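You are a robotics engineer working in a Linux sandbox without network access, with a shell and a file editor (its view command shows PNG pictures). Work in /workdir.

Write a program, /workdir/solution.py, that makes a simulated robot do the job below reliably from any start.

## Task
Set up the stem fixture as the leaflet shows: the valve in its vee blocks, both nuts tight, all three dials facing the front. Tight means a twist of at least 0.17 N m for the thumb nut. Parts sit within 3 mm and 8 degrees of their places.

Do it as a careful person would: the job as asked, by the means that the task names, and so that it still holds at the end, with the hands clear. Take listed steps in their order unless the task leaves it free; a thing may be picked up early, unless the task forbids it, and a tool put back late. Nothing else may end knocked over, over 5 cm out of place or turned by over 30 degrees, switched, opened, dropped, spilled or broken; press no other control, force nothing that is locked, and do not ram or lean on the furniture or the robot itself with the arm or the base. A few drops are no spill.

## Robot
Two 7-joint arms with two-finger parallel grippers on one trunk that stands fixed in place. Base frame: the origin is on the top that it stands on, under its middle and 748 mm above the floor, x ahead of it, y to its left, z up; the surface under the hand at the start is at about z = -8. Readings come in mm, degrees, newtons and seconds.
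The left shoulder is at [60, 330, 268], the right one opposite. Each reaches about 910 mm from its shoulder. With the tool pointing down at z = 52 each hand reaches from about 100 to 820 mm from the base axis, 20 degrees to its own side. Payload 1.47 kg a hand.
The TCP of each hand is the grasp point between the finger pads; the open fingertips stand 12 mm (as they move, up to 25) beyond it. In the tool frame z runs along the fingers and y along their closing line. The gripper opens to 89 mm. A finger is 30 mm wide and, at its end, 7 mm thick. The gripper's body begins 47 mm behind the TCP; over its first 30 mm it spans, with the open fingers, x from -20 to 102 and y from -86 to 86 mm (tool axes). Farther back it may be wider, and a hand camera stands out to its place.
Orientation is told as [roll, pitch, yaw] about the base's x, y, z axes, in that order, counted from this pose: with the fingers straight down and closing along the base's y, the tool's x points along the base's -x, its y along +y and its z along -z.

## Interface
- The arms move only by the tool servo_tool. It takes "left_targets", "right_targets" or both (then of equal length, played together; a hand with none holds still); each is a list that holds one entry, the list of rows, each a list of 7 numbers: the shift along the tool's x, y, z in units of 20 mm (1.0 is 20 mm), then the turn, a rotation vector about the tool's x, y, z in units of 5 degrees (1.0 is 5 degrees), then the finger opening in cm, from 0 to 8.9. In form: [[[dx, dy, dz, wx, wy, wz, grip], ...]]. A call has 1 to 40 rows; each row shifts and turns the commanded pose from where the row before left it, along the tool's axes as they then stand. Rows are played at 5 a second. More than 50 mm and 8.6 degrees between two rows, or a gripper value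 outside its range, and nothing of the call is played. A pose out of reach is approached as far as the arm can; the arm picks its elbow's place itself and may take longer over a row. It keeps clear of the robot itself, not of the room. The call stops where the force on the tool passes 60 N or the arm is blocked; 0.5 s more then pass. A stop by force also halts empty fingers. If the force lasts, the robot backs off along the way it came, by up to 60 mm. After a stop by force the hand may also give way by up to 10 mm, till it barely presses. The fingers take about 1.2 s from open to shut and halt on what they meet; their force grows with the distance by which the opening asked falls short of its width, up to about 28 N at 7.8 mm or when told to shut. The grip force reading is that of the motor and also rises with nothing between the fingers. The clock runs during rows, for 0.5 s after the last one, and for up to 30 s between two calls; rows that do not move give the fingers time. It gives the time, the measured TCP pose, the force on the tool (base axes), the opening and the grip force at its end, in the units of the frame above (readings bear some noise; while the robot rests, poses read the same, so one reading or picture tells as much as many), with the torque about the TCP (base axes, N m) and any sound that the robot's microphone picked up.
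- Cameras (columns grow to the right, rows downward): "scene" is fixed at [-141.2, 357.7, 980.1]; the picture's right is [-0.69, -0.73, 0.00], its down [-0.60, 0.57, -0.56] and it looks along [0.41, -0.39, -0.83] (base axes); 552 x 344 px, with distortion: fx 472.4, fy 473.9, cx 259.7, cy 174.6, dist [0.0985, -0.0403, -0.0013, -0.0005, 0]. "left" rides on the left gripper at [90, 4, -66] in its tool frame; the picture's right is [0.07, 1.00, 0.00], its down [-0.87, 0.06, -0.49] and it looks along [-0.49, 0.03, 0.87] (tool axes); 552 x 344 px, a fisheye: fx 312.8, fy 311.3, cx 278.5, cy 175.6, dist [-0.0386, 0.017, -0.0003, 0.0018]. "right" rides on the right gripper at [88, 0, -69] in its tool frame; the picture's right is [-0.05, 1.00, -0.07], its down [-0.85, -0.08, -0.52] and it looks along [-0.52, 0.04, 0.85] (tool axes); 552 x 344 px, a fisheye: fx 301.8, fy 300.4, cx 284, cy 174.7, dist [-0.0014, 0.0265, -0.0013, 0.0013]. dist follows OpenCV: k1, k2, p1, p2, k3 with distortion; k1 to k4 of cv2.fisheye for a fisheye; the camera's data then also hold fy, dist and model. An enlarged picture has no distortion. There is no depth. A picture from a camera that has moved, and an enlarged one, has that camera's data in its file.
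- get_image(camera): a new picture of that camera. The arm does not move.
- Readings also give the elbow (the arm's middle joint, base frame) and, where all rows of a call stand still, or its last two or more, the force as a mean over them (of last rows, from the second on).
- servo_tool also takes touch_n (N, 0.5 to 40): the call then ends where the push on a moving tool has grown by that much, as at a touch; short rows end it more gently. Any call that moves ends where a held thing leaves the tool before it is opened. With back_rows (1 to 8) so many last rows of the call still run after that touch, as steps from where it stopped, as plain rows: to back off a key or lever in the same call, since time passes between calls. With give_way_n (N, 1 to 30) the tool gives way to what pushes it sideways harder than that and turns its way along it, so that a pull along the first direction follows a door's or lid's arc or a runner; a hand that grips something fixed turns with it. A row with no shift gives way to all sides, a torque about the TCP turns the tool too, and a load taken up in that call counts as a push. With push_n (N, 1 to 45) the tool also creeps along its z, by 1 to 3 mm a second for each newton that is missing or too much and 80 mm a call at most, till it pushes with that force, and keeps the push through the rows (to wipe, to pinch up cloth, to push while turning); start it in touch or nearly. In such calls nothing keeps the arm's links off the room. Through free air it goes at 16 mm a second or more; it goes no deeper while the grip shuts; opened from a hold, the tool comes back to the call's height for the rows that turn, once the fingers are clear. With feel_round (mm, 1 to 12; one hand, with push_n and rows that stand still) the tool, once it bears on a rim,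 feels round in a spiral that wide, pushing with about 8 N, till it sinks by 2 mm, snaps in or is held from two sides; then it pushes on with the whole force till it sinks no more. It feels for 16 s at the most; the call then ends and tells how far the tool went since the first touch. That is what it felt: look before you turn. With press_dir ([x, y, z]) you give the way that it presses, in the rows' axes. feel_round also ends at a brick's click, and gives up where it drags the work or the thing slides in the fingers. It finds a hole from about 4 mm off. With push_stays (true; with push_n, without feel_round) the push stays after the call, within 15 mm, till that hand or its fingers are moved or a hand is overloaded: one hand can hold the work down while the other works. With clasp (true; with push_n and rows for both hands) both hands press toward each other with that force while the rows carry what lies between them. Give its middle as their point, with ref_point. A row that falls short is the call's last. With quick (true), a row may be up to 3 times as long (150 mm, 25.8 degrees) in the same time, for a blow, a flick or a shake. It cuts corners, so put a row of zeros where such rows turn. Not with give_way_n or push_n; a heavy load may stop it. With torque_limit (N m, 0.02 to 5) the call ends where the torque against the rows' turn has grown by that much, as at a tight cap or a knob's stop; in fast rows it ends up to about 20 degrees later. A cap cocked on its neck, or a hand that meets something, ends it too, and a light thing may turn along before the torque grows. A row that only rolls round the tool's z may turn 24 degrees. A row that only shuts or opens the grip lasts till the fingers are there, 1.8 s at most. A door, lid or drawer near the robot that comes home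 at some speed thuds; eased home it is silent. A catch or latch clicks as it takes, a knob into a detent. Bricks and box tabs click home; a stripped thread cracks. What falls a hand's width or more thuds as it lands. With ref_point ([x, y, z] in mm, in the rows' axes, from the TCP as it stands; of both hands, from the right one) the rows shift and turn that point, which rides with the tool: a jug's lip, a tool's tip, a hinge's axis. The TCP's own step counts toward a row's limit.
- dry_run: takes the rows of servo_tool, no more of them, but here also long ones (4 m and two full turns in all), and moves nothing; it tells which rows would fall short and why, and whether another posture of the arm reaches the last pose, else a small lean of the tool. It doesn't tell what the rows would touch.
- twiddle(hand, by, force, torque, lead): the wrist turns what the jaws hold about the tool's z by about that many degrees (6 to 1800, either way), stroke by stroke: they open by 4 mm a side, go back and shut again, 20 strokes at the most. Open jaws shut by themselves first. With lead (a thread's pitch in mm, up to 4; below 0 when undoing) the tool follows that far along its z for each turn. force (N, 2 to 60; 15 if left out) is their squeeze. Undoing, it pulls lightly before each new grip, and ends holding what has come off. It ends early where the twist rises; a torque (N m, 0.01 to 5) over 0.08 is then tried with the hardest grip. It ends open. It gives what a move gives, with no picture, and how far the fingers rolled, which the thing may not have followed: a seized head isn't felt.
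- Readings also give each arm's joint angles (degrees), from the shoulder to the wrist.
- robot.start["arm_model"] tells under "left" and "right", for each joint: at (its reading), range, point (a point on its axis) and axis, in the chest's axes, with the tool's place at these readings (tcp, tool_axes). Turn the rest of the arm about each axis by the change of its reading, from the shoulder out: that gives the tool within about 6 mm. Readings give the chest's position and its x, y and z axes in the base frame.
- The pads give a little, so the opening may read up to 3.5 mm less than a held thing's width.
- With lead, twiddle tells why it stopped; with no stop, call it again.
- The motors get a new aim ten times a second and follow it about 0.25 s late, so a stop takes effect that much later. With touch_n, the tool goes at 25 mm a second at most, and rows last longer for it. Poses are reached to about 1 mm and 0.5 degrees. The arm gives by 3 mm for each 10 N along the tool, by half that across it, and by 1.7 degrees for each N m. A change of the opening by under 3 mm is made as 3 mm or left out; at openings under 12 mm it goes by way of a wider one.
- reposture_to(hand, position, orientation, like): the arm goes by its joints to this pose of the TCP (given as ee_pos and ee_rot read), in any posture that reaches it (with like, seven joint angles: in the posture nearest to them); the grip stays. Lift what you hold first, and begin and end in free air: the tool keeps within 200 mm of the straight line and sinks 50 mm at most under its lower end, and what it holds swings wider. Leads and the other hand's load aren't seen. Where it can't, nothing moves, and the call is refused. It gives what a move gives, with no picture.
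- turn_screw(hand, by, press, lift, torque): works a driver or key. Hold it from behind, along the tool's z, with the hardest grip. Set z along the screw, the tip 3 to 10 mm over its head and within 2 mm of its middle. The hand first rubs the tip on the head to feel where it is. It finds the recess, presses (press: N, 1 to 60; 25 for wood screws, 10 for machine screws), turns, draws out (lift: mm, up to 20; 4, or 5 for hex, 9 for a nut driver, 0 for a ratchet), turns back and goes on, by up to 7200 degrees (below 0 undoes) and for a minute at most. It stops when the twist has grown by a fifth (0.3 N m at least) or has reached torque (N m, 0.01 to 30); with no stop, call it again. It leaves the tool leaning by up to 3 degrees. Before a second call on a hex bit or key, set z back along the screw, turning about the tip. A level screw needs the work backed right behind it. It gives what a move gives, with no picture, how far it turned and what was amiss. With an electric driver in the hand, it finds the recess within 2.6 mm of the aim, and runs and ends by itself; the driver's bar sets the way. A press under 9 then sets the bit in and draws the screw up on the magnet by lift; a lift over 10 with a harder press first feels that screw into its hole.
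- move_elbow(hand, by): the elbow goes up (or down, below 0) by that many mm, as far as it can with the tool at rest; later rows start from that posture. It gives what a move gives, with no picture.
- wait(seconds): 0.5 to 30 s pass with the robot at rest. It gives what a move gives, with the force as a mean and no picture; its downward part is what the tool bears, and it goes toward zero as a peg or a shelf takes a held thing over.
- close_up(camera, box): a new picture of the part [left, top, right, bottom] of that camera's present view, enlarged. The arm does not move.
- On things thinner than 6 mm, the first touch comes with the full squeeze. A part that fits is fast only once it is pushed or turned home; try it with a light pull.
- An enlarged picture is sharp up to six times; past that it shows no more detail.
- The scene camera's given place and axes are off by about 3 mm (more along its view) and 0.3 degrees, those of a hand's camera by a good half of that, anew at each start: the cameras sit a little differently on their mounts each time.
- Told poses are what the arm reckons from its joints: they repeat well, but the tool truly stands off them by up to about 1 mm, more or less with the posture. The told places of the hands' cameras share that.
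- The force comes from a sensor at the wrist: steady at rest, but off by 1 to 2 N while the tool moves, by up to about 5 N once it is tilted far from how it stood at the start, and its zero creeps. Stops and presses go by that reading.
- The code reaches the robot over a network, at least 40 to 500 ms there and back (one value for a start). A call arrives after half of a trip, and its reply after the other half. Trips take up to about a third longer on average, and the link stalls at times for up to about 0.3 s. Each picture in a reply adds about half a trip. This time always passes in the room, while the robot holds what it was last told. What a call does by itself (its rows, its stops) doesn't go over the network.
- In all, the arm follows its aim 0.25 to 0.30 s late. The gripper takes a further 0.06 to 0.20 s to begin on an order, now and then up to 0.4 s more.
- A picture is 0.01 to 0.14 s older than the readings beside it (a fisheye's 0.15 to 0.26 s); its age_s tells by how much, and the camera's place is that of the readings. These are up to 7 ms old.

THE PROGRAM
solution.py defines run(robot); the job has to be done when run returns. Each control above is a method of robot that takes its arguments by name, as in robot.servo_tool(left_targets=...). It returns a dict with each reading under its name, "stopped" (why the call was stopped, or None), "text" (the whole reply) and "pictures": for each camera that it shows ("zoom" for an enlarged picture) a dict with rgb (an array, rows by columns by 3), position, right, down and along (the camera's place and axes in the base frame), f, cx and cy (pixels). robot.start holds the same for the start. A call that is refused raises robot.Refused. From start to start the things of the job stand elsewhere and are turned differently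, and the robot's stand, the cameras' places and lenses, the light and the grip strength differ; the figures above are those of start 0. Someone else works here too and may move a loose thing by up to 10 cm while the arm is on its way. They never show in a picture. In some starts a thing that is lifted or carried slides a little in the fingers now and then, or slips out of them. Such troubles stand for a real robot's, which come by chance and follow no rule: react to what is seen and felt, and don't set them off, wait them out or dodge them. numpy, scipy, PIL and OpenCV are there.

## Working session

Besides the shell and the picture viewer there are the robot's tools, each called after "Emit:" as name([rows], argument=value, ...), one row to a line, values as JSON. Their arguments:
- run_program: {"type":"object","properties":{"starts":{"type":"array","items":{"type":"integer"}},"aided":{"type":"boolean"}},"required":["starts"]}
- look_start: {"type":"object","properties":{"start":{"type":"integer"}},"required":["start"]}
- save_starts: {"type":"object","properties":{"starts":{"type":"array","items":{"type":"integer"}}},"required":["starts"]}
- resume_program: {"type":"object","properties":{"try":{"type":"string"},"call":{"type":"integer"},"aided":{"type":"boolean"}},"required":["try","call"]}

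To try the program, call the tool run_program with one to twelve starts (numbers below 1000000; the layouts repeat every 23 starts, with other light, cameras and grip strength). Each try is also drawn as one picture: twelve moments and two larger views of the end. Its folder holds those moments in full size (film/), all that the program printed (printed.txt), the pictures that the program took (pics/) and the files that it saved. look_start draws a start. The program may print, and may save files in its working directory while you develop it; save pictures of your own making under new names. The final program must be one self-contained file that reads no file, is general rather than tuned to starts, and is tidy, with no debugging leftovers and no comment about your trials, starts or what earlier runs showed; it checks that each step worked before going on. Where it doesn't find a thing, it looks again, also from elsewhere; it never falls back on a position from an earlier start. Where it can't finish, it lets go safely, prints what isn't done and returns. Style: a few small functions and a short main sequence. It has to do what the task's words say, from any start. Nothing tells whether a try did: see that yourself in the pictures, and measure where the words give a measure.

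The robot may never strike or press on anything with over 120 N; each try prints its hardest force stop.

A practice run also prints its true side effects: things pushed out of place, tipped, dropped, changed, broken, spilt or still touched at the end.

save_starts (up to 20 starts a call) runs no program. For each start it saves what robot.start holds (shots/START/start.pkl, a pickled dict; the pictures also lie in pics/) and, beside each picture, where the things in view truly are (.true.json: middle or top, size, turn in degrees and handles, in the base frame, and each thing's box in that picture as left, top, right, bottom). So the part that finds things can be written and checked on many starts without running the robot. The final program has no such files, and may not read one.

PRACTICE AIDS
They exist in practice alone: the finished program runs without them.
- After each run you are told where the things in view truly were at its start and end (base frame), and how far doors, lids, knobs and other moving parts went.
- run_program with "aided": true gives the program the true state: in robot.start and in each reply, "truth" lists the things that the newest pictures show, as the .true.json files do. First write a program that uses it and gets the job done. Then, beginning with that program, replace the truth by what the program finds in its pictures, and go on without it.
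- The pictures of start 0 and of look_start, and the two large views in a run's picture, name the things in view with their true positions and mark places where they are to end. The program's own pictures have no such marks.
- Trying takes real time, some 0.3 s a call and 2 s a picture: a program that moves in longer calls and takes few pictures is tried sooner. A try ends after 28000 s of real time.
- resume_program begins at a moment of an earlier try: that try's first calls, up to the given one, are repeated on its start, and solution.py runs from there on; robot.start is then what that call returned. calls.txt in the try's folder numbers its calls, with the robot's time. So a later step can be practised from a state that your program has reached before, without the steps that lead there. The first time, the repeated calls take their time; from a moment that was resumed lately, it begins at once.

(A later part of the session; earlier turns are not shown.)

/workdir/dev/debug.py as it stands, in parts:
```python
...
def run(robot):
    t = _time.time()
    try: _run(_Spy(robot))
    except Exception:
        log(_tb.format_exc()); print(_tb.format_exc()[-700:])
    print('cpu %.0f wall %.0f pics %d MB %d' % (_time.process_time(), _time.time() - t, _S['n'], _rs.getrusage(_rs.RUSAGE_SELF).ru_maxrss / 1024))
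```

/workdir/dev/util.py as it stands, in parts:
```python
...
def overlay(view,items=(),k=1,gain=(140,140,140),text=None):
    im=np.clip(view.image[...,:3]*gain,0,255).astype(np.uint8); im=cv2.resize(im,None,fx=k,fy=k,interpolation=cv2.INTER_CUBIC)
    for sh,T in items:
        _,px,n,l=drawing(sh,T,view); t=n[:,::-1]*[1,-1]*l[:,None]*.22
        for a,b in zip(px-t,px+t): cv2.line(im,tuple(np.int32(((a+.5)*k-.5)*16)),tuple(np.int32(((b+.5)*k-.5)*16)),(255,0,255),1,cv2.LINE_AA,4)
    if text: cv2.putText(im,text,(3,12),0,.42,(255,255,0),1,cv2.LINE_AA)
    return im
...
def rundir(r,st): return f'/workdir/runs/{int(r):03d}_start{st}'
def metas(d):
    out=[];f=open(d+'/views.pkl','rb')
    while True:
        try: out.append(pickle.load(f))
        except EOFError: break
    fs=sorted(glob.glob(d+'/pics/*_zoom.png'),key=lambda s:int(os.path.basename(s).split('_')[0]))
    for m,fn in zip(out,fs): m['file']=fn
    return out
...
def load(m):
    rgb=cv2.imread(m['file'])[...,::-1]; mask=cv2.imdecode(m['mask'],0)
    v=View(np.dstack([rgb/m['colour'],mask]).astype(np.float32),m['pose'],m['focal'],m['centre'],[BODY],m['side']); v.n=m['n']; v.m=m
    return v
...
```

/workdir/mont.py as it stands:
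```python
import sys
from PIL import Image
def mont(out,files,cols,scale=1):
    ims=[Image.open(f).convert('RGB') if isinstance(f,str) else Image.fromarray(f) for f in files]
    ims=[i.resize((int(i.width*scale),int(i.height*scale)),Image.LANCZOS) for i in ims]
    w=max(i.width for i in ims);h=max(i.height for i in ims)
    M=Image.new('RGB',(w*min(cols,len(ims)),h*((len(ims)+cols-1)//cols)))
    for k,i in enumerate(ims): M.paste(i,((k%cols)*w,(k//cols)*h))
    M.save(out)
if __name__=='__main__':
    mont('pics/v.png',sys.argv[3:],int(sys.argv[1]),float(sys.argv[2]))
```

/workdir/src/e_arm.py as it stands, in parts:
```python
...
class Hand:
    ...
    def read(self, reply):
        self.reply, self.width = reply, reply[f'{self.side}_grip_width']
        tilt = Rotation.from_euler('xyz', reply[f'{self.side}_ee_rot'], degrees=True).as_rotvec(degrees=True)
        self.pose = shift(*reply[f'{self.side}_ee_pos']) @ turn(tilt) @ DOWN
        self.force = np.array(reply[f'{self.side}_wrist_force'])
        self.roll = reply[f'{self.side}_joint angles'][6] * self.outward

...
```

Emit:
run_program(starts=[0,1,2,3,4,5,6,7,8,32,10,11], aided=true)

```text
start 0: the program ran to its end; ended at 14 s after 12 calls; force stops 0; side effects: none; picture: runs/008_start0/film.png
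truly, at the start (base frame, mm): vee block middle [266.0, 415.0, 8.0], turned -97.0 degrees; end stop middle [509.0, 274.0, 11.0], turned -79.0 degrees; spacer pillar middle [273.0, 158.0, 17.0], turned -9.0 degrees; vee block middle [318.0, 98.0, 8.0], turned -71.0 degrees; end stop middle [242.0, 42.0, 11.0], turned 67.0 degrees; spacer pillar middle [189.0, 171.0, 17.0], turned 163.0 degrees; gauge bridge middle [443.0, 99.0, -2.0], turned -74.0 degrees; setting valve middle [291.0, -403.0, 20.0], turned -91.0 degrees; gauge bush middle [484.0, -202.0, 1.0], turned -180.0 degrees; dial gauge middle [378.0, -207.0, 6.0], turned -146.0 degrees; gauge bush middle [306.0, -226.0, 1.0], turned -104.0 degrees; dial gauge middle [208.0, -81.0, 1.0], turned 148.0 degrees; gauge bush middle [251.0, -157.0, 1.0], turned -40.0 degrees; dial gauge middle [382.0, -496.0, 8.0], turned -177.0 degrees; thumb nut middle [223.0, 340.0, -1.0], turned -143.0 degrees; thumb nut middle [284.0, 237.0, -1.0], turned 113.0 degrees
truly, at the end (base frame, mm): vee block middle [266.0, 415.0, 8.0], turned -97.0 degrees; end stop middle [509.0, 274.0, 11.0], turned -79.0 degrees; spacer pillar middle [273.0, 158.0, 17.0], turned -9.0 degrees; vee block middle [318.0, 98.0, 8.0], turned -71.0 degrees; end stop middle [242.0, 42.0, 11.0], turned 67.0 degrees; spacer pillar middle [189.0, 171.0, 17.0], turned 163.0 degrees; gauge bridge middle [443.0, 99.0, -2.0], turned -74.0 degrees; setting valve middle [291.0, -403.0, 20.0], turned -91.0 degrees; gauge bush middle [484.0, -202.0, 1.0], turned -180.0 degrees; dial gauge middle [378.0, -207.0, 6.0], turned -146.0 degrees; gauge bush middle [306.0, -226.0, 1.0], turned -104.0 degrees; dial gauge middle [208.0, -81.0, 1.0], turned 148.0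 degrees; gauge bush middle [251.0, -157.0, 1.0], turned -40.0 degrees; dial gauge middle [382.0, -496.0, 8.0], turned -177.0 degrees; thumb nut middle [223.0, 340.0, -1.0], turned -143.0 degrees; thumb nut middle [284.0, 237.0, -1.0], turned 113.0 degrees
True True cpu 1 wall 12 pics 4 MB 585

start 1: the program ran to its end; ended at 21 s after 13 calls; force stops 0; side effects: none; picture: runs/008_start1/film.png
truly, at the start (base frame, mm): vee block middle [222.0, 224.0, 6.0], turned -99.0 degrees; end stop middle [375.0, 105.0, 9.0], turned -50.0 degrees; spacer pillar middle [361.0, 34.0, 15.0], turned 14.0 degrees; vee block middle [371.0, 187.0, 6.0], turned -112.0 degrees; end stop middle [410.0, 26.0, 9.0], turned -155.0 degrees; spacer pillar middle [224.0, 74.0, 15.0], turned 131.0 degrees; gauge bridge middle [574.0, 410.0, -4.0], turned 48.0 degrees; setting valve middle [270.0, -281.0, 18.0], turned -128.0 degrees; gauge bush middle [385.0, -65.0, -1.0], turned 138.0 degrees; dial gauge middle [447.0, -25.0, -1.0], turned 85.0 degrees; gauge bush middle [80.0, -158.0, -1.0], turned -54.0 degrees; dial gauge middle [497.0, -267.0, -1.0], turned 133.0 degrees; gauge bush middle [453.0, -104.0, -1.0], turned 78.0 degrees; dial gauge middle [193.0, -178.0, -1.0], turned -15.0 degrees; thumb nut middle [242.0, 399.0, -3.0], turned -122.0 degrees; thumb nut middle [290.0, 335.0, -3.0], turned -57.0 degrees
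truly, at the end (base frame, mm): vee block middle [222.0, 224.0, 6.0], turned -99.0 degrees; end stop middle [375.0, 105.0, 9.0], turned -50.0 degrees; spacer pillar middle [361.0, 34.0, 15.0], turned 14.0 degrees; vee block middle [371.0, 187.0, 6.0], turned -112.0 degrees; end stop middle [410.0, 26.0, 9.0], turned -155.0 degrees; spacer pillar middle [224.0, 74.0, 15.0], turned 131.0 degrees; gauge bridge middle [574.0, 410.0, -4.0], turned 48.0 degrees; setting valve middle [270.0, -281.0, 18.0], turned -128.0 degrees; gauge bush middle [385.0, -65.0, -1.0], turned 138.0 degrees; dial gauge middle [447.0, -25.0, -1.0], turned 85.0 degrees; gauge bush middle [80.0, -158.0, -1.0], turned -54.0 degrees; dial gauge middle [497.0, -267.0, -1.0], turned 133.0 degrees; gauge bush middle [453.0, -104.0, -1.0], turned 78.0 degrees; dial gauge middle [193.0, -178.0, -1.0], turned -15.0 degrees; thumb nut middle [242.0, 399.0, -3.0], turned -122.0 degrees; thumb nut middle [290.0, 335.0, -3.0], turned -57.0 degrees
True True cpu 1 wall 17 pics 4 MB 585

start 2: the program ran to its end; ended at 14 s after 12 calls; force stops 0; side effects: none; picture: runs/008_start2/film.png
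truly, at the start (base frame, mm): vee block middle [265.0, 102.0, 15.0], turned -81.0 degrees; end stop middle [443.0, -40.0, 17.0], turned 149.0 degrees; spacer pillar middle [353.0, 191.0, 24.0], turned -114.0 degrees; vee block middle [390.0, -44.0, 15.0], turned -34.0 degrees; end stop middle [162.0, 152.0, 17.0], turned 76.0 degrees; spacer pillar middle [133.0, 95.0, 24.0], turned -84.0 degrees; gauge bridge middle [483.0, 351.0, 4.0], turned 124.0 degrees; setting valve middle [233.0, -425.0, 27.0], turned -111.0 degrees; gauge bush middle [473.0, 13.0, 8.0], turned 29.0 degrees; dial gauge middle [442.0, -127.0, 7.0], turned -108.0 degrees; gauge bush middle [466.0, -435.0, 8.0], turned -171.0 degrees; dial gauge middle [450.0, -282.0, 7.0], turned 171.0 degrees; gauge bush middle [339.0, -323.0, 16.0], turned -98.0 degrees; dial gauge middle [394.0, -255.0, 12.0], turned -122.0 degrees; thumb nut middle [234.0, 194.0, 5.0], turned -94.0 degrees; thumb nut middle [454.0, 140.0, 5.0], turned 59.0 degrees
truly, at the end (base frame, mm): vee block middle [265.0, 102.0, 15.0], turned -81.0 degrees; end stop middle [443.0, -40.0, 17.0], turned 149.0 degrees; spacer pillar middle [353.0, 191.0, 24.0], turned -114.0 degrees; vee block middle [390.0, -44.0, 15.0], turned -34.0 degrees; end stop middle [162.0, 152.0, 17.0], turned 76.0 degrees; spacer pillar middle [133.0, 95.0, 24.0], turned -84.0 degrees; gauge bridge middle [483.0, 351.0, 4.0], turned 124.0 degrees; setting valve middle [233.0, -425.0, 27.0], turned -111.0 degrees; gauge bush middle [473.0, 13.0, 8.0], turned 29.0 degrees; dial gauge middle [442.0, -127.0, 7.0], turned -108.0 degrees; gauge bush middle [466.0, -435.0, 8.0], turned -171.0 degrees; dial gauge middle [450.0, -282.0, 7.0], turned 171.0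 degrees; gauge bush middle [339.0, -323.0, 16.0], turned -98.0 degrees; dial gauge middle [394.0, -255.0, 12.0], turned -122.0 degrees; thumb nut middle [234.0, 194.0, 5.0], turned -94.0 degrees; thumb nut middle [454.0, 140.0, 5.0], turned 59.0 degrees
True True cpu 1 wall 11 pics 4 MB 609

start 3: the program ran to its end; ended at 14 s after 12 calls; force stops 0; side effects: none; picture: runs/008_start3/film.png
truly, at the start (base frame, mm): vee block middle [179.0, 154.0, 15.0], turned -107.0 degrees; end stop middle [194.0, 266.0, 18.0], turned -97.0 degrees; spacer pillar middle [287.0, 404.0, 24.0], turned 50.0 degrees; vee block middle [471.0, 165.0, 15.0], turned -71.0 degrees; end stop middle [454.0, 234.0, 18.0], turned 8.0 degrees; spacer pillar middle [109.0, 55.0, 24.0], turned -9.0 degrees; gauge bridge middle [494.0, 320.0, 5.0], turned -178.0 degrees; setting valve middle [289.0, -276.0, 27.0], turned 177.0 degrees; gauge bush middle [404.0, -270.0, 16.0], turned 96.0 degrees; dial gauge middle [190.0, -268.0, 13.0], turned 79.0 degrees; gauge bush middle [513.0, -285.0, 8.0], turned -6.0 degrees; dial gauge middle [479.0, -106.0, 8.0], turned 161.0 degrees; gauge bush middle [280.0, -444.0, 8.0], turned 86.0 degrees; dial gauge middle [168.0, -272.0, 8.0], turned -36.0 degrees; thumb nut middle [220.0, 298.0, 6.0], turned -81.0 degrees; thumb nut middle [358.0, 426.0, 6.0], turned 152.0 degrees
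truly, at the end (base frame, mm): vee block middle [179.0, 154.0, 15.0], turned -107.0 degrees; end stop middle [194.0, 266.0, 18.0], turned -97.0 degrees; spacer pillar middle [287.0, 404.0, 24.0], turned 50.0 degrees; vee block middle [471.0, 165.0, 15.0], turned -71.0 degrees; end stop middle [454.0, 234.0, 18.0], turned 8.0 degrees; spacer pillar middle [109.0, 55.0, 24.0], turned -9.0 degrees; gauge bridge middle [494.0, 320.0, 5.0], turned -178.0 degrees; setting valve middle [289.0, -276.0, 27.0], turned 177.0 degrees; gauge bush middle [404.0, -270.0, 16.0], turned 96.0 degrees; dial gauge middle [190.0, -268.0, 13.0], turned 79.0 degrees; gauge bush middle [513.0, -285.0, 8.0], turned -6.0 degrees; dial gauge middle [479.0, -106.0, 8.0], turned 161.0 degrees; gauge bush middle [280.0, -444.0, 8.0], turned 86.0 degrees; dial gauge middle [168.0, -272.0, 8.0], turned -36.0 degrees; thumb nut middle [220.0, 298.0, 6.0], turned -81.0 degrees; thumb nut middle [358.0, 426.0, 6.0], turned 152.0 degrees
True True cpu 1 wall 11 pics 4 MB 581

start 4: the program ran to its end; ended at 13 s after 12 calls; force stops 0; side effects: none; picture: runs/008_start4/film.png
truly, at the start (base frame, mm): vee block middle [113.0, 84.0, 6.0], turned -60.0 degrees; end stop middle [153.0, 254.0, 9.0], turned -128.0 degrees; spacer pillar middle [227.0, 325.0, 15.0], turned 32.0 degrees; vee block middle [292.0, 108.0, 6.0], turned -126.0 degrees; end stop middle [417.0, 114.0, 9.0], turned -75.0 degrees; spacer pillar middle [346.0, 78.0, 15.0], turned 74.0 degrees; gauge bridge middle [480.0, 179.0, -4.0], turned 170.0 degrees; setting valve middle [297.0, -419.0, 18.0], turned 7.0 degrees; gauge bush middle [231.0, -240.0, 0.0], turned -120.0 degrees; dial gauge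 middle [383.0, -214.0, -1.0], turned 93.0 degrees; gauge bush middle [392.0, -54.0, 0.0], turned 148.0 degrees; dial gauge middle [163.0, -385.0, -1.0], turned 83.0 degrees; gauge bush middle [230.0, -106.0, 0.0], turned -85.0 degrees; dial gauge middle [494.0, -194.0, -1.0], turned -46.0 degrees; thumb nut middle [143.0, 171.0, -3.0], turned -77.0 degrees; thumb nut middle [291.0, 275.0, -3.0], turned -49.0 degrees
truly, at the end (base frame, mm): vee block middle [113.0, 84.0, 6.0], turned -60.0 degrees; end stop middle [153.0, 254.0, 9.0], turned -128.0 degrees; spacer pillar middle [227.0, 325.0, 15.0], turned 32.0 degrees; vee block middle [292.0, 108.0, 6.0], turned -126.0 degrees; end stop middle [417.0, 114.0, 9.0], turned -75.0 degrees; spacer pillar middle [346.0, 78.0, 15.0], turned 74.0 degrees; gauge bridge middle [480.0, 179.0, -4.0], turned 170.0 degrees; setting valve middle [297.0, -419.0, 18.0], turned 7.0 degrees; gauge bush middle [231.0, -240.0, 0.0], turned -120.0 degrees; dial gauge middle [383.0, -214.0, -1.0], turned 93.0 degrees; gauge bush middle [392.0, -54.0, 0.0], turned 148.0 degrees; dial gauge middle [163.0, -385.0, -1.0], turned 83.0 degrees; gauge bush middle [230.0, -106.0, 0.0], turned -85.0 degrees; dial gauge middle [494.0, -194.0, -1.0], turned -46.0 degrees; thumb nut middle [143.0, 171.0, -3.0], turned -77.0 degrees; thumb nut middle [291.0, 275.0, -3.0], turned -49.0 degrees
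True True cpu 1 wall 12 pics 4 MB 585

start 5: the program ran to its end; ended at 21 s after 13 calls; force stops 0; side effects: none; picture: runs/008_start5/film.png
truly, at the start (base frame, mm): vee block middle [163.0, 281.0, 10.0], turned 53.0 degrees; end stop middle [291.0, 474.0, 12.0], turned 170.0 degrees; spacer pillar middle [492.0, 426.0, 19.0], turned 154.0 degrees; vee block middle [411.0, 259.0, 10.0], turned -134.0 degrees; end stop middle [445.0, 145.0, 12.0], turned 88.0 degrees; spacer pillar middle [222.0, 101.0, 19.0], turned 33.0 degrees; gauge bridge middle [487.0, 207.0, -1.0], turned 88.0 degrees; setting valve middle [234.0, -120.0, 21.0], turned -132.0 degrees; gauge bush middle [549.0, -72.0, 3.0], turned 39.0 degrees; dial gauge middle [401.0, 204.0, 3.0], turned -2.0 degrees; gauge bush middle [261.0, 7.0, 3.0], turned 166.0 degrees; dial gauge middle [157.0, 68.0, 7.0], turned -41.0 degrees; gauge bush middle [101.0, 116.0, 3.0], turned -57.0 degrees; dial gauge middle [360.0, -268.0, 10.0], turned -53.0 degrees; thumb nut middle [455.0, 574.0, 1.0], turned -53.0 degrees; thumb nut middle [412.0, 537.0, 1.0], turned 27.0 degrees
truly, at the end (base frame, mm): vee block middle [163.0, 281.0, 10.0], turned 53.0 degrees; end stop middle [291.0, 474.0, 12.0], turned 170.0 degrees; spacer pillar middle [492.0, 426.0, 19.0], turned 154.0 degrees; vee block middle [411.0, 259.0, 10.0], turned -134.0 degrees; end stop middle [445.0, 145.0, 12.0], turned 88.0 degrees; spacer pillar middle [222.0, 101.0, 19.0], turned 33.0 degrees; gauge bridge middle [487.0, 207.0, -1.0], turned 88.0 degrees; setting valve middle [234.0, -120.0, 21.0], turned -132.0 degrees; gauge bush middle [549.0, -72.0, 3.0], turned 39.0 degrees; dial gauge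 middle [401.0, 204.0, 3.0], turned -2.0 degrees; gauge bush middle [261.0, 7.0, 3.0], turned 166.0 degrees; dial gauge middle [157.0, 68.0, 7.0], turned -41.0 degrees; gauge bush middle [101.0, 116.0, 3.0], turned -57.0 degrees; dial gauge middle [360.0, -268.0, 10.0], turned -53.0 degrees; thumb nut middle [455.0, 574.0, 1.0], turned -53.0 degrees; thumb nut middle [412.0, 537.0, 1.0], turned 27.0 degrees
True True cpu 1 wall 16 pics 4 MB 582

start 6: the program ran to its end; ended at 14 s after 12 calls; force stops 0; side effects: none; picture: runs/008_start6/film.png
truly, at the start (base frame, mm): vee block middle [248.0, 142.0, 7.0], turned -85.0 degrees; end stop middle [238.0, 41.0, 10.0], turned 57.0 degrees; spacer pillar middle [200.0, 350.0, 16.0], turned -78.0 degrees; vee block middle [244.0, 179.0, 7.0], turned -79.0 degrees; end stop middle [246.0, -109.0, 10.0], turned -165.0 degrees; spacer pillar middle [364.0, 283.0, 16.0], turned -31.0 degrees; gauge bridge middle [408.0, 56.0, -3.0], turned 81.0 degrees; setting valve middle [305.0, -340.0, 19.0], turned -110.0 degrees; gauge bush middle [345.0, -345.0, 8.0], turned -30.0 degrees; dial gauge middle [379.0, -126.0, 5.0], turned 139.0 degrees; gauge bush middle [234.0, -218.0, 1.0], turned -26.0 degrees; dial gauge middle [385.0, -505.0, 0.0], turned -57.0 degrees; gauge bush middle [507.0, -205.0, 1.0], turned -95.0 degrees; dial gauge middle [473.0, -80.0, 0.0], turned 111.0 degrees; thumb nut middle [208.0, 295.0, -2.0], turned -36.0 degrees; thumb nut middle [316.0, 273.0, -2.0], turned 167.0 degrees
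truly, at the end (base frame, mm): vee block middle [248.0, 142.0, 7.0], turned -85.0 degrees; end stop middle [238.0, 41.0, 10.0], turned 57.0 degrees; spacer pillar middle [200.0, 350.0, 16.0], turned -78.0 degrees; vee block middle [244.0, 179.0, 7.0], turned -79.0 degrees; end stop middle [246.0, -109.0, 10.0], turned -165.0 degrees; spacer pillar middle [364.0, 283.0, 16.0], turned -31.0 degrees; gauge bridge middle [408.0, 56.0, -3.0], turned 81.0 degrees; setting valve middle [305.0, -340.0, 19.0], turned -110.0 degrees; gauge bush middle [345.0, -345.0, 8.0], turned -30.0 degrees; dial gauge middle [379.0, -126.0, 5.0], turned 139.0 degrees; gauge bush middle [234.0, -218.0, 1.0], turned -26.0 degrees; dial gauge middle [385.0, -505.0, 0.0], turned -57.0 degrees; gauge bush middle [507.0, -205.0, 1.0], turned -95.0 degrees; dial gauge middle [473.0, -80.0, 0.0], turned 111.0 degrees; thumb nut middle [208.0, 295.0, -2.0], turned -36.0 degrees; thumb nut middle [316.0, 273.0, -2.0], turned 167.0 degrees
True True cpu 1 wall 12 pics 4 MB 602

start 7: the program ran to its end; ended at 21 s after 13 calls; force stops 0; side effects: none; picture: runs/008_start7/film.png
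truly, at the start (base frame, mm): vee block middle [439.0, -100.0, 13.0], turned 24.0 degrees; end stop middle [383.0, 7.0, 16.0], turned -77.0 degrees; spacer pillar middle [202.0, 275.0, 22.0], turned -4.0 degrees; vee block middle [327.0, 3.0, 13.0], turned -126.0 degrees; end stop middle [246.0, 138.0, 16.0], turned -145.0 degrees; spacer pillar middle [215.0, -105.0, 22.0], turned 170.0 degrees; gauge bridge middle [444.0, 263.0, 2.0], turned -72.0 degrees; setting valve middle [263.0, -490.0, 25.0], turned -164.0 degrees; gauge bush middle [235.0, -585.0, 14.0], turned 157.0 degrees; dial gauge middle [164.0, -473.0, 5.0], turned 144.0 degrees; gauge bush middle [296.0, -572.0, 14.0], turned 144.0 degrees; dial gauge middle [483.0, -486.0, 5.0], turned 0.0 degrees; gauge bush middle [415.0, -670.0, 6.0], turned -147.0 degrees; dial gauge middle [333.0, -290.0, 39.0], turned 23.0 degrees; thumb nut middle [367.0, 87.0, 3.0], turned -88.0 degrees; thumb nut middle [340.0, 170.0, 3.0], turned -72.0 degrees
truly, at the end (base frame, mm): vee block middle [439.0, -100.0, 13.0], turned 24.0 degrees; end stop middle [383.0, 7.0, 16.0], turned -77.0 degrees; spacer pillar middle [202.0, 275.0, 22.0], turned -4.0 degrees; vee block middle [327.0, 3.0, 13.0], turned -126.0 degrees; end stop middle [246.0, 138.0, 16.0], turned -145.0 degrees; spacer pillar middle [215.0, -105.0, 22.0], turned 170.0 degrees; gauge bridge middle [444.0, 263.0, 2.0], turned -72.0 degrees; setting valve middle [263.0, -490.0, 25.0], turned -164.0 degrees; gauge bush middle [235.0, -585.0, 14.0], turned 157.0 degrees; dial gauge middle [164.0, -473.0, 5.0], turned 144.0 degrees; gauge bush middle [296.0, -572.0, 14.0], turned 144.0 degrees; dial gauge middle [483.0, -486.0, 5.0], turned 0.0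 degrees; gauge bush middle [415.0, -670.0, 6.0], turned -147.0 degrees; dial gauge middle [333.0, -290.0, 39.0], turned 23.0 degrees; thumb nut middle [367.0, 87.0, 3.0], turned -88.0 degrees; thumb nut middle [340.0, 170.0, 3.0], turned -72.0 degrees
True True cpu 1 wall 17 pics 4 MB 596

start 8: the program ran to its end; ended at 16 s after 12 calls; force stops 0; side effects: none; picture: runs/008_start8/film.png
truly, at the start (base frame, mm): vee block middle [217.0, -47.0, 11.0], turned -96.0 degrees; end stop middle [209.0, 223.0, 14.0], turned -177.0 degrees; spacer pillar middle [226.0, 322.0, 20.0], turned 92.0 degrees; vee block middle [194.0, 16.0, 11.0], turned -125.0 degrees; end stop middle [447.0, -180.0, 14.0], turned 50.0 degrees; spacer pillar middle [510.0, 163.0, 20.0], turned 46.0 degrees; gauge bridge middle [476.0, 51.0, 1.0], turned 175.0 degrees; setting valve middle [194.0, -473.0, 23.0], turned -117.0 degrees; gauge bush middle [464.0, -502.0, 4.0], turned -5.0 degrees; dial gauge middle [233.0, -319.0, 10.0], turned 15.0 degrees; gauge bush middle [90.0, -231.0, 4.0], turned 82.0 degrees; dial gauge middle [420.0, -334.0, 4.0], turned -173.0 degrees; gauge bush middle [390.0, -230.0, 4.0], turned 171.0 degrees; dial gauge middle [290.0, -533.0, 12.0], turned -154.0 degrees; thumb nut middle [169.0, 152.0, 2.0], turned -104.0 degrees; thumb nut middle [299.0, 185.0, 2.0], turned -102.0 degrees
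truly, at the end (base frame, mm): vee block middle [217.0, -47.0, 11.0], turned -96.0 degrees; end stop middle [209.0, 223.0, 14.0], turned -177.0 degrees; spacer pillar middle [226.0, 322.0, 20.0], turned 92.0 degrees; vee block middle [194.0, 16.0, 11.0], turned -125.0 degrees; end stop middle [447.0, -180.0, 14.0], turned 50.0 degrees; spacer pillar middle [510.0, 163.0, 20.0], turned 46.0 degrees; gauge bridge middle [476.0, 51.0, 1.0], turned 175.0 degrees; setting valve middle [194.0, -473.0, 23.0], turned -117.0 degrees; gauge bush middle [464.0, -502.0, 4.0], turned -5.0 degrees; dial gauge middle [233.0, -319.0, 10.0], turned 15.0 degrees; gauge bush middle [90.0, -231.0, 4.0], turned 82.0 degrees; dial gauge middle [420.0, -334.0, 4.0], turned -173.0 degrees; gauge bush middle [390.0, -230.0, 4.0], turned 171.0 degrees; dial gauge middle [290.0, -533.0, 12.0], turned -154.0 degrees; thumb nut middle [169.0, 152.0, 2.0], turned -104.0 degrees; thumb nut middle [299.0, 185.0, 2.0], turned -102.0 degrees
True True cpu 1 wall 14 pics 4 MB 603

start 32: the program ran to its end; ended at 21 s after 13 calls; force stops 0; side effects: none; picture: runs/008_start32/film.png
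truly, at the start (base frame, mm): vee block middle [503.0, 372.0, 13.0], turned -132.0 degrees; end stop middle [380.0, 403.0, 16.0], turned -168.0 degrees; spacer pillar middle [314.0, 241.0, 22.0], turned -80.0 degrees; vee block middle [432.0, 341.0, 13.0], turned -149.0 degrees; end stop middle [267.0, 263.0, 16.0], turned -164.0 degrees; spacer pillar middle [346.0, 322.0, 22.0], turned 49.0 degrees; gauge bridge middle [498.0, 154.0, 2.0], turned 64.0 degrees; setting valve middle [92.0, -41.0, 25.0], turned -158.0 degrees; gauge bush middle [215.0, -59.0, 14.0], turned 115.0 degrees; dial gauge middle [71.0, -229.0, 6.0], turned 120.0 degrees; gauge bush middle [95.0, 167.0, 6.0], turned -121.0 degrees; dial gauge middle [141.0, 111.0, 10.0], turned -3.0 degrees; gauge bush middle [249.0, -231.0, 6.0], turned -28.0 degrees; dial gauge middle [141.0, 164.0, 6.0], turned 140.0 degrees; thumb nut middle [529.0, 420.0, 4.0], turned -93.0 degrees; thumb nut middle [572.0, 486.0, 4.0], turned -148.0 degrees
truly, at the end (base frame, mm): vee block middle [503.0, 372.0, 13.0], turned -132.0 degrees; end stop middle [380.0, 403.0, 16.0], turned -168.0 degrees; spacer pillar middle [314.0, 241.0, 22.0], turned -80.0 degrees; vee block middle [432.0, 341.0, 13.0], turned -149.0 degrees; end stop middle [267.0, 263.0, 16.0], turned -164.0 degrees; spacer pillar middle [346.0, 322.0, 22.0], turned 49.0 degrees; gauge bridge middle [498.0, 154.0, 2.0], turned 64.0 degrees; setting valve middle [92.0, -41.0, 25.0], turned -158.0 degrees; gauge bush middle [215.0, -59.0, 14.0], turned 115.0 degrees; dial gauge middle [71.0, -229.0, 6.0], turned 120.0 degrees; gauge bush middle [95.0, 167.0, 6.0], turned -121.0 degrees; dial gauge middle [141.0, 111.0, 10.0], turned -3.0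 degrees; gauge bush middle [249.0, -231.0, 6.0], turned -28.0 degrees; dial gauge middle [141.0, 164.0, 6.0], turned 140.0 degrees; thumb nut middle [529.0, 420.0, 4.0], turned -93.0 degrees; thumb nut middle [572.0, 486.0, 4.0], turned -148.0 degrees
True True cpu 1 wall 17 pics 4 MB 585

start 10: the program ran to its end; ended at 18 s after 12 calls; force stops 0; side effects: none; picture: runs/008_start10/film.png
truly, at the start (base frame, mm): vee block middle [178.0, 4.0, 10.0], turned -114.0 degrees; end stop middle [447.0, -23.0, 13.0], turned -15.0 degrees; spacer pillar middle [229.0, 231.0, 19.0], turned 136.0 degrees; vee block middle [282.0, 145.0, 10.0], turned -51.0 degrees; end stop middle [44.0, 141.0, 13.0], turned 142.0 degrees; spacer pillar middle [461.0, 77.0, 19.0], turned -63.0 degrees; gauge bridge middle [432.0, 265.0, -1.0], turned -102.0 degrees; setting valve middle [211.0, -477.0, 22.0], turned -116.0 degrees; gauge bush middle [206.0, -164.0, 3.0], turned 171.0 degrees; dial gauge middle [379.0, -504.0, 49.0], turned -80.0 degrees; gauge bush middle [455.0, -488.0, 3.0], turned 111.0 degrees; dial gauge middle [313.0, -120.0, 22.0], turned -45.0 degrees; gauge bush middle [381.0, -213.0, 3.0], turned -102.0 degrees; dial gauge middle [504.0, -474.0, 3.0], turned 94.0 degrees; thumb nut middle [264.0, 180.0, 1.0], turned -29.0 degrees; thumb nut middle [303.0, 198.0, 1.0], turned -57.0 degrees
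truly, at the end (base frame, mm): vee block middle [178.0, 4.0, 10.0], turned -114.0 degrees; end stop middle [447.0, -23.0, 13.0], turned -15.0 degrees; spacer pillar middle [229.0, 231.0, 19.0], turned 136.0 degrees; vee block middle [282.0, 145.0, 10.0], turned -51.0 degrees; end stop middle [44.0, 141.0, 13.0], turned 142.0 degrees; spacer pillar middle [461.0, 77.0, 19.0], turned -63.0 degrees; gauge bridge middle [432.0, 265.0, -1.0], turned -102.0 degrees; setting valve middle [211.0, -477.0, 22.0], turned -116.0 degrees; gauge bush middle [206.0, -164.0, 3.0], turned 171.0 degrees; dial gauge middle [379.0, -504.0, 49.0], turned -80.0 degrees; gauge bush middle [455.0, -488.0, 3.0], turned 111.0 degrees; dial gauge middle [313.0, -120.0, 22.0], turned -45.0 degrees; gauge bush middle [381.0, -213.0, 3.0], turned -102.0 degrees; dial gauge middle [504.0, -474.0, 3.0], turned 94.0 degrees; thumb nut middle [264.0, 180.0, 1.0], turned -29.0 degrees; thumb nut middle [303.0, 198.0, 1.0], turned -57.0 degrees
True True cpu 1 wall 13 pics 4 MB 595

start 11: the program ran to its end; ended at 14 s after 12 calls; force stops 0; side effects: none; picture: runs/008_start11/film.png
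truly, at the start (base frame, mm): vee block middle [485.0, -132.0, 13.0], turned -24.0 degrees; end stop middle [243.0, -145.0, 16.0], turned 146.0 degrees; spacer pillar middle [476.0, 58.0, 22.0], turned -149.0 degrees; vee block middle [350.0, -47.0, 13.0], turned 5.0 degrees; end stop middle [357.0, -103.0, 16.0], turned -13.0 degrees; spacer pillar middle [570.0, 30.0, 22.0], turned 145.0 degrees; gauge bridge middle [289.0, 150.0, 3.0], turned -17.0 degrees; setting valve middle [885.0, -76.0, 24.0], turned -17.0 degrees; gauge bush middle [711.0, 40.0, 6.0], turned -160.0 degrees; dial gauge middle [654.0, -123.0, 10.0], turned -31.0 degrees; gauge bush middle [870.0, -208.0, 6.0], turned -74.0 degrees; dial gauge middle [885.0, 143.0, 6.0], turned 155.0 degrees; gauge bush middle [696.0, -148.0, 6.0], turned -3.0 degrees; dial gauge middle [649.0, 93.0, 6.0], turned -178.0 degrees; thumb nut middle [293.0, 41.0, 4.0], turned -145.0 degrees; thumb nut middle [219.0, -47.0, 4.0], turned 7.0 degrees
truly, at the end (base frame, mm): vee block middle [485.0, -132.0, 13.0], turned -24.0 degrees; end stop middle [243.0, -145.0, 16.0], turned 146.0 degrees; spacer pillar middle [476.0, 58.0, 22.0], turned -149.0 degrees; vee block middle [350.0, -47.0, 13.0], turned 5.0 degrees; end stop middle [357.0, -103.0, 16.0], turned -13.0 degrees; spacer pillar middle [570.0, 30.0, 22.0], turned 145.0 degrees; gauge bridge middle [289.0, 150.0, 3.0], turned -17.0 degrees; setting valve middle [885.0, -76.0, 24.0], turned -17.0 degrees; gauge bush middle [711.0, 40.0, 6.0], turned -160.0 degrees; dial gauge middle [654.0, -123.0, 10.0], turned -31.0 degrees; gauge bush middle [870.0, -208.0, 6.0], turned -74.0 degrees; dial gauge middle [885.0, 143.0, 6.0], turned 155.0 degrees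; gauge bush middle [696.0, -148.0, 6.0], turned -3.0 degrees; dial gauge middle [649.0, 93.0, 6.0], turned -178.0 degrees; thumb nut middle [293.0, 41.0, 4.0], turned -145.0 degrees; thumb nut middle [219.0, -47.0, 4.0], turned 7.0 degrees
True True cpu 1 wall 12 pics 4 MB 598
```

```bash
cd /workdir && sed -i "s/_rs.getrusage(_rs.RUSAGE_SELF).ru_maxrss \/ 1024/int([l for l in open('\/proc\/self\/status') if 'VmHWM' in l][0].split()[1]) \/ 1024/" dev/debug.py && cat runs/008_start1/log.txt | cut -c1-220; cat > /tmp/t.py <<'E'
exec(open('/workdir/dev/util.py').read())
ims=[]
for st in (0,1,2,3,4,5,6,7,8,32,10,11):
    for m in metas(rundir(8,st))[:2]:
        v=load(m); im=overlay(v,gain=(100,130,105),text=f"{st} {m['colour'].round()}"); im[v.image[...,3]<1]//=2; ims.append(im)
mont('pics/v.png',ims,6,.6)
E
python3 /tmp/t.py
```

```text
[2 t4 c0]   . r 16  [ 339.7 -269.5  419.1] [  0  24 -90] F [0.2 0.2 0.2] w 88.7 J [ -6 -36  -2 120  23  98 -95] right joints allow a turn about the tool's z of: [330.0, -190.0]
[4 t13 c0]   . l 40  [339.9 274.9 418. ] [  8  21 111] F [-0.3  0.1 -0.2] w 88.7 J [ 23 -39 -19 120  11  94 -62] left joints allow a turn about the tool's z of: [210.0, -310.0]
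[5 t14 c0]   . l 4  [339.7 270.  420.1] [ 0 24 90] F [-0.2  0.1  0. ] w 88.7 J [ 29 -40 -22 121  10  93 -79] left joints allow a turn about the tool's z of: [190.0, -330.0]
[7 t16 c1]   pic 0 left [370  90   0] 400 f 309
[9 t17 c1]   pic 1 right [370 -90   0] 400 f 308
[11 t19 c1]   pic 2 left [330  90   0] 230 f 551
[13 t20 c1]   pic 3 right [330 -90   0] 230 f 561
```

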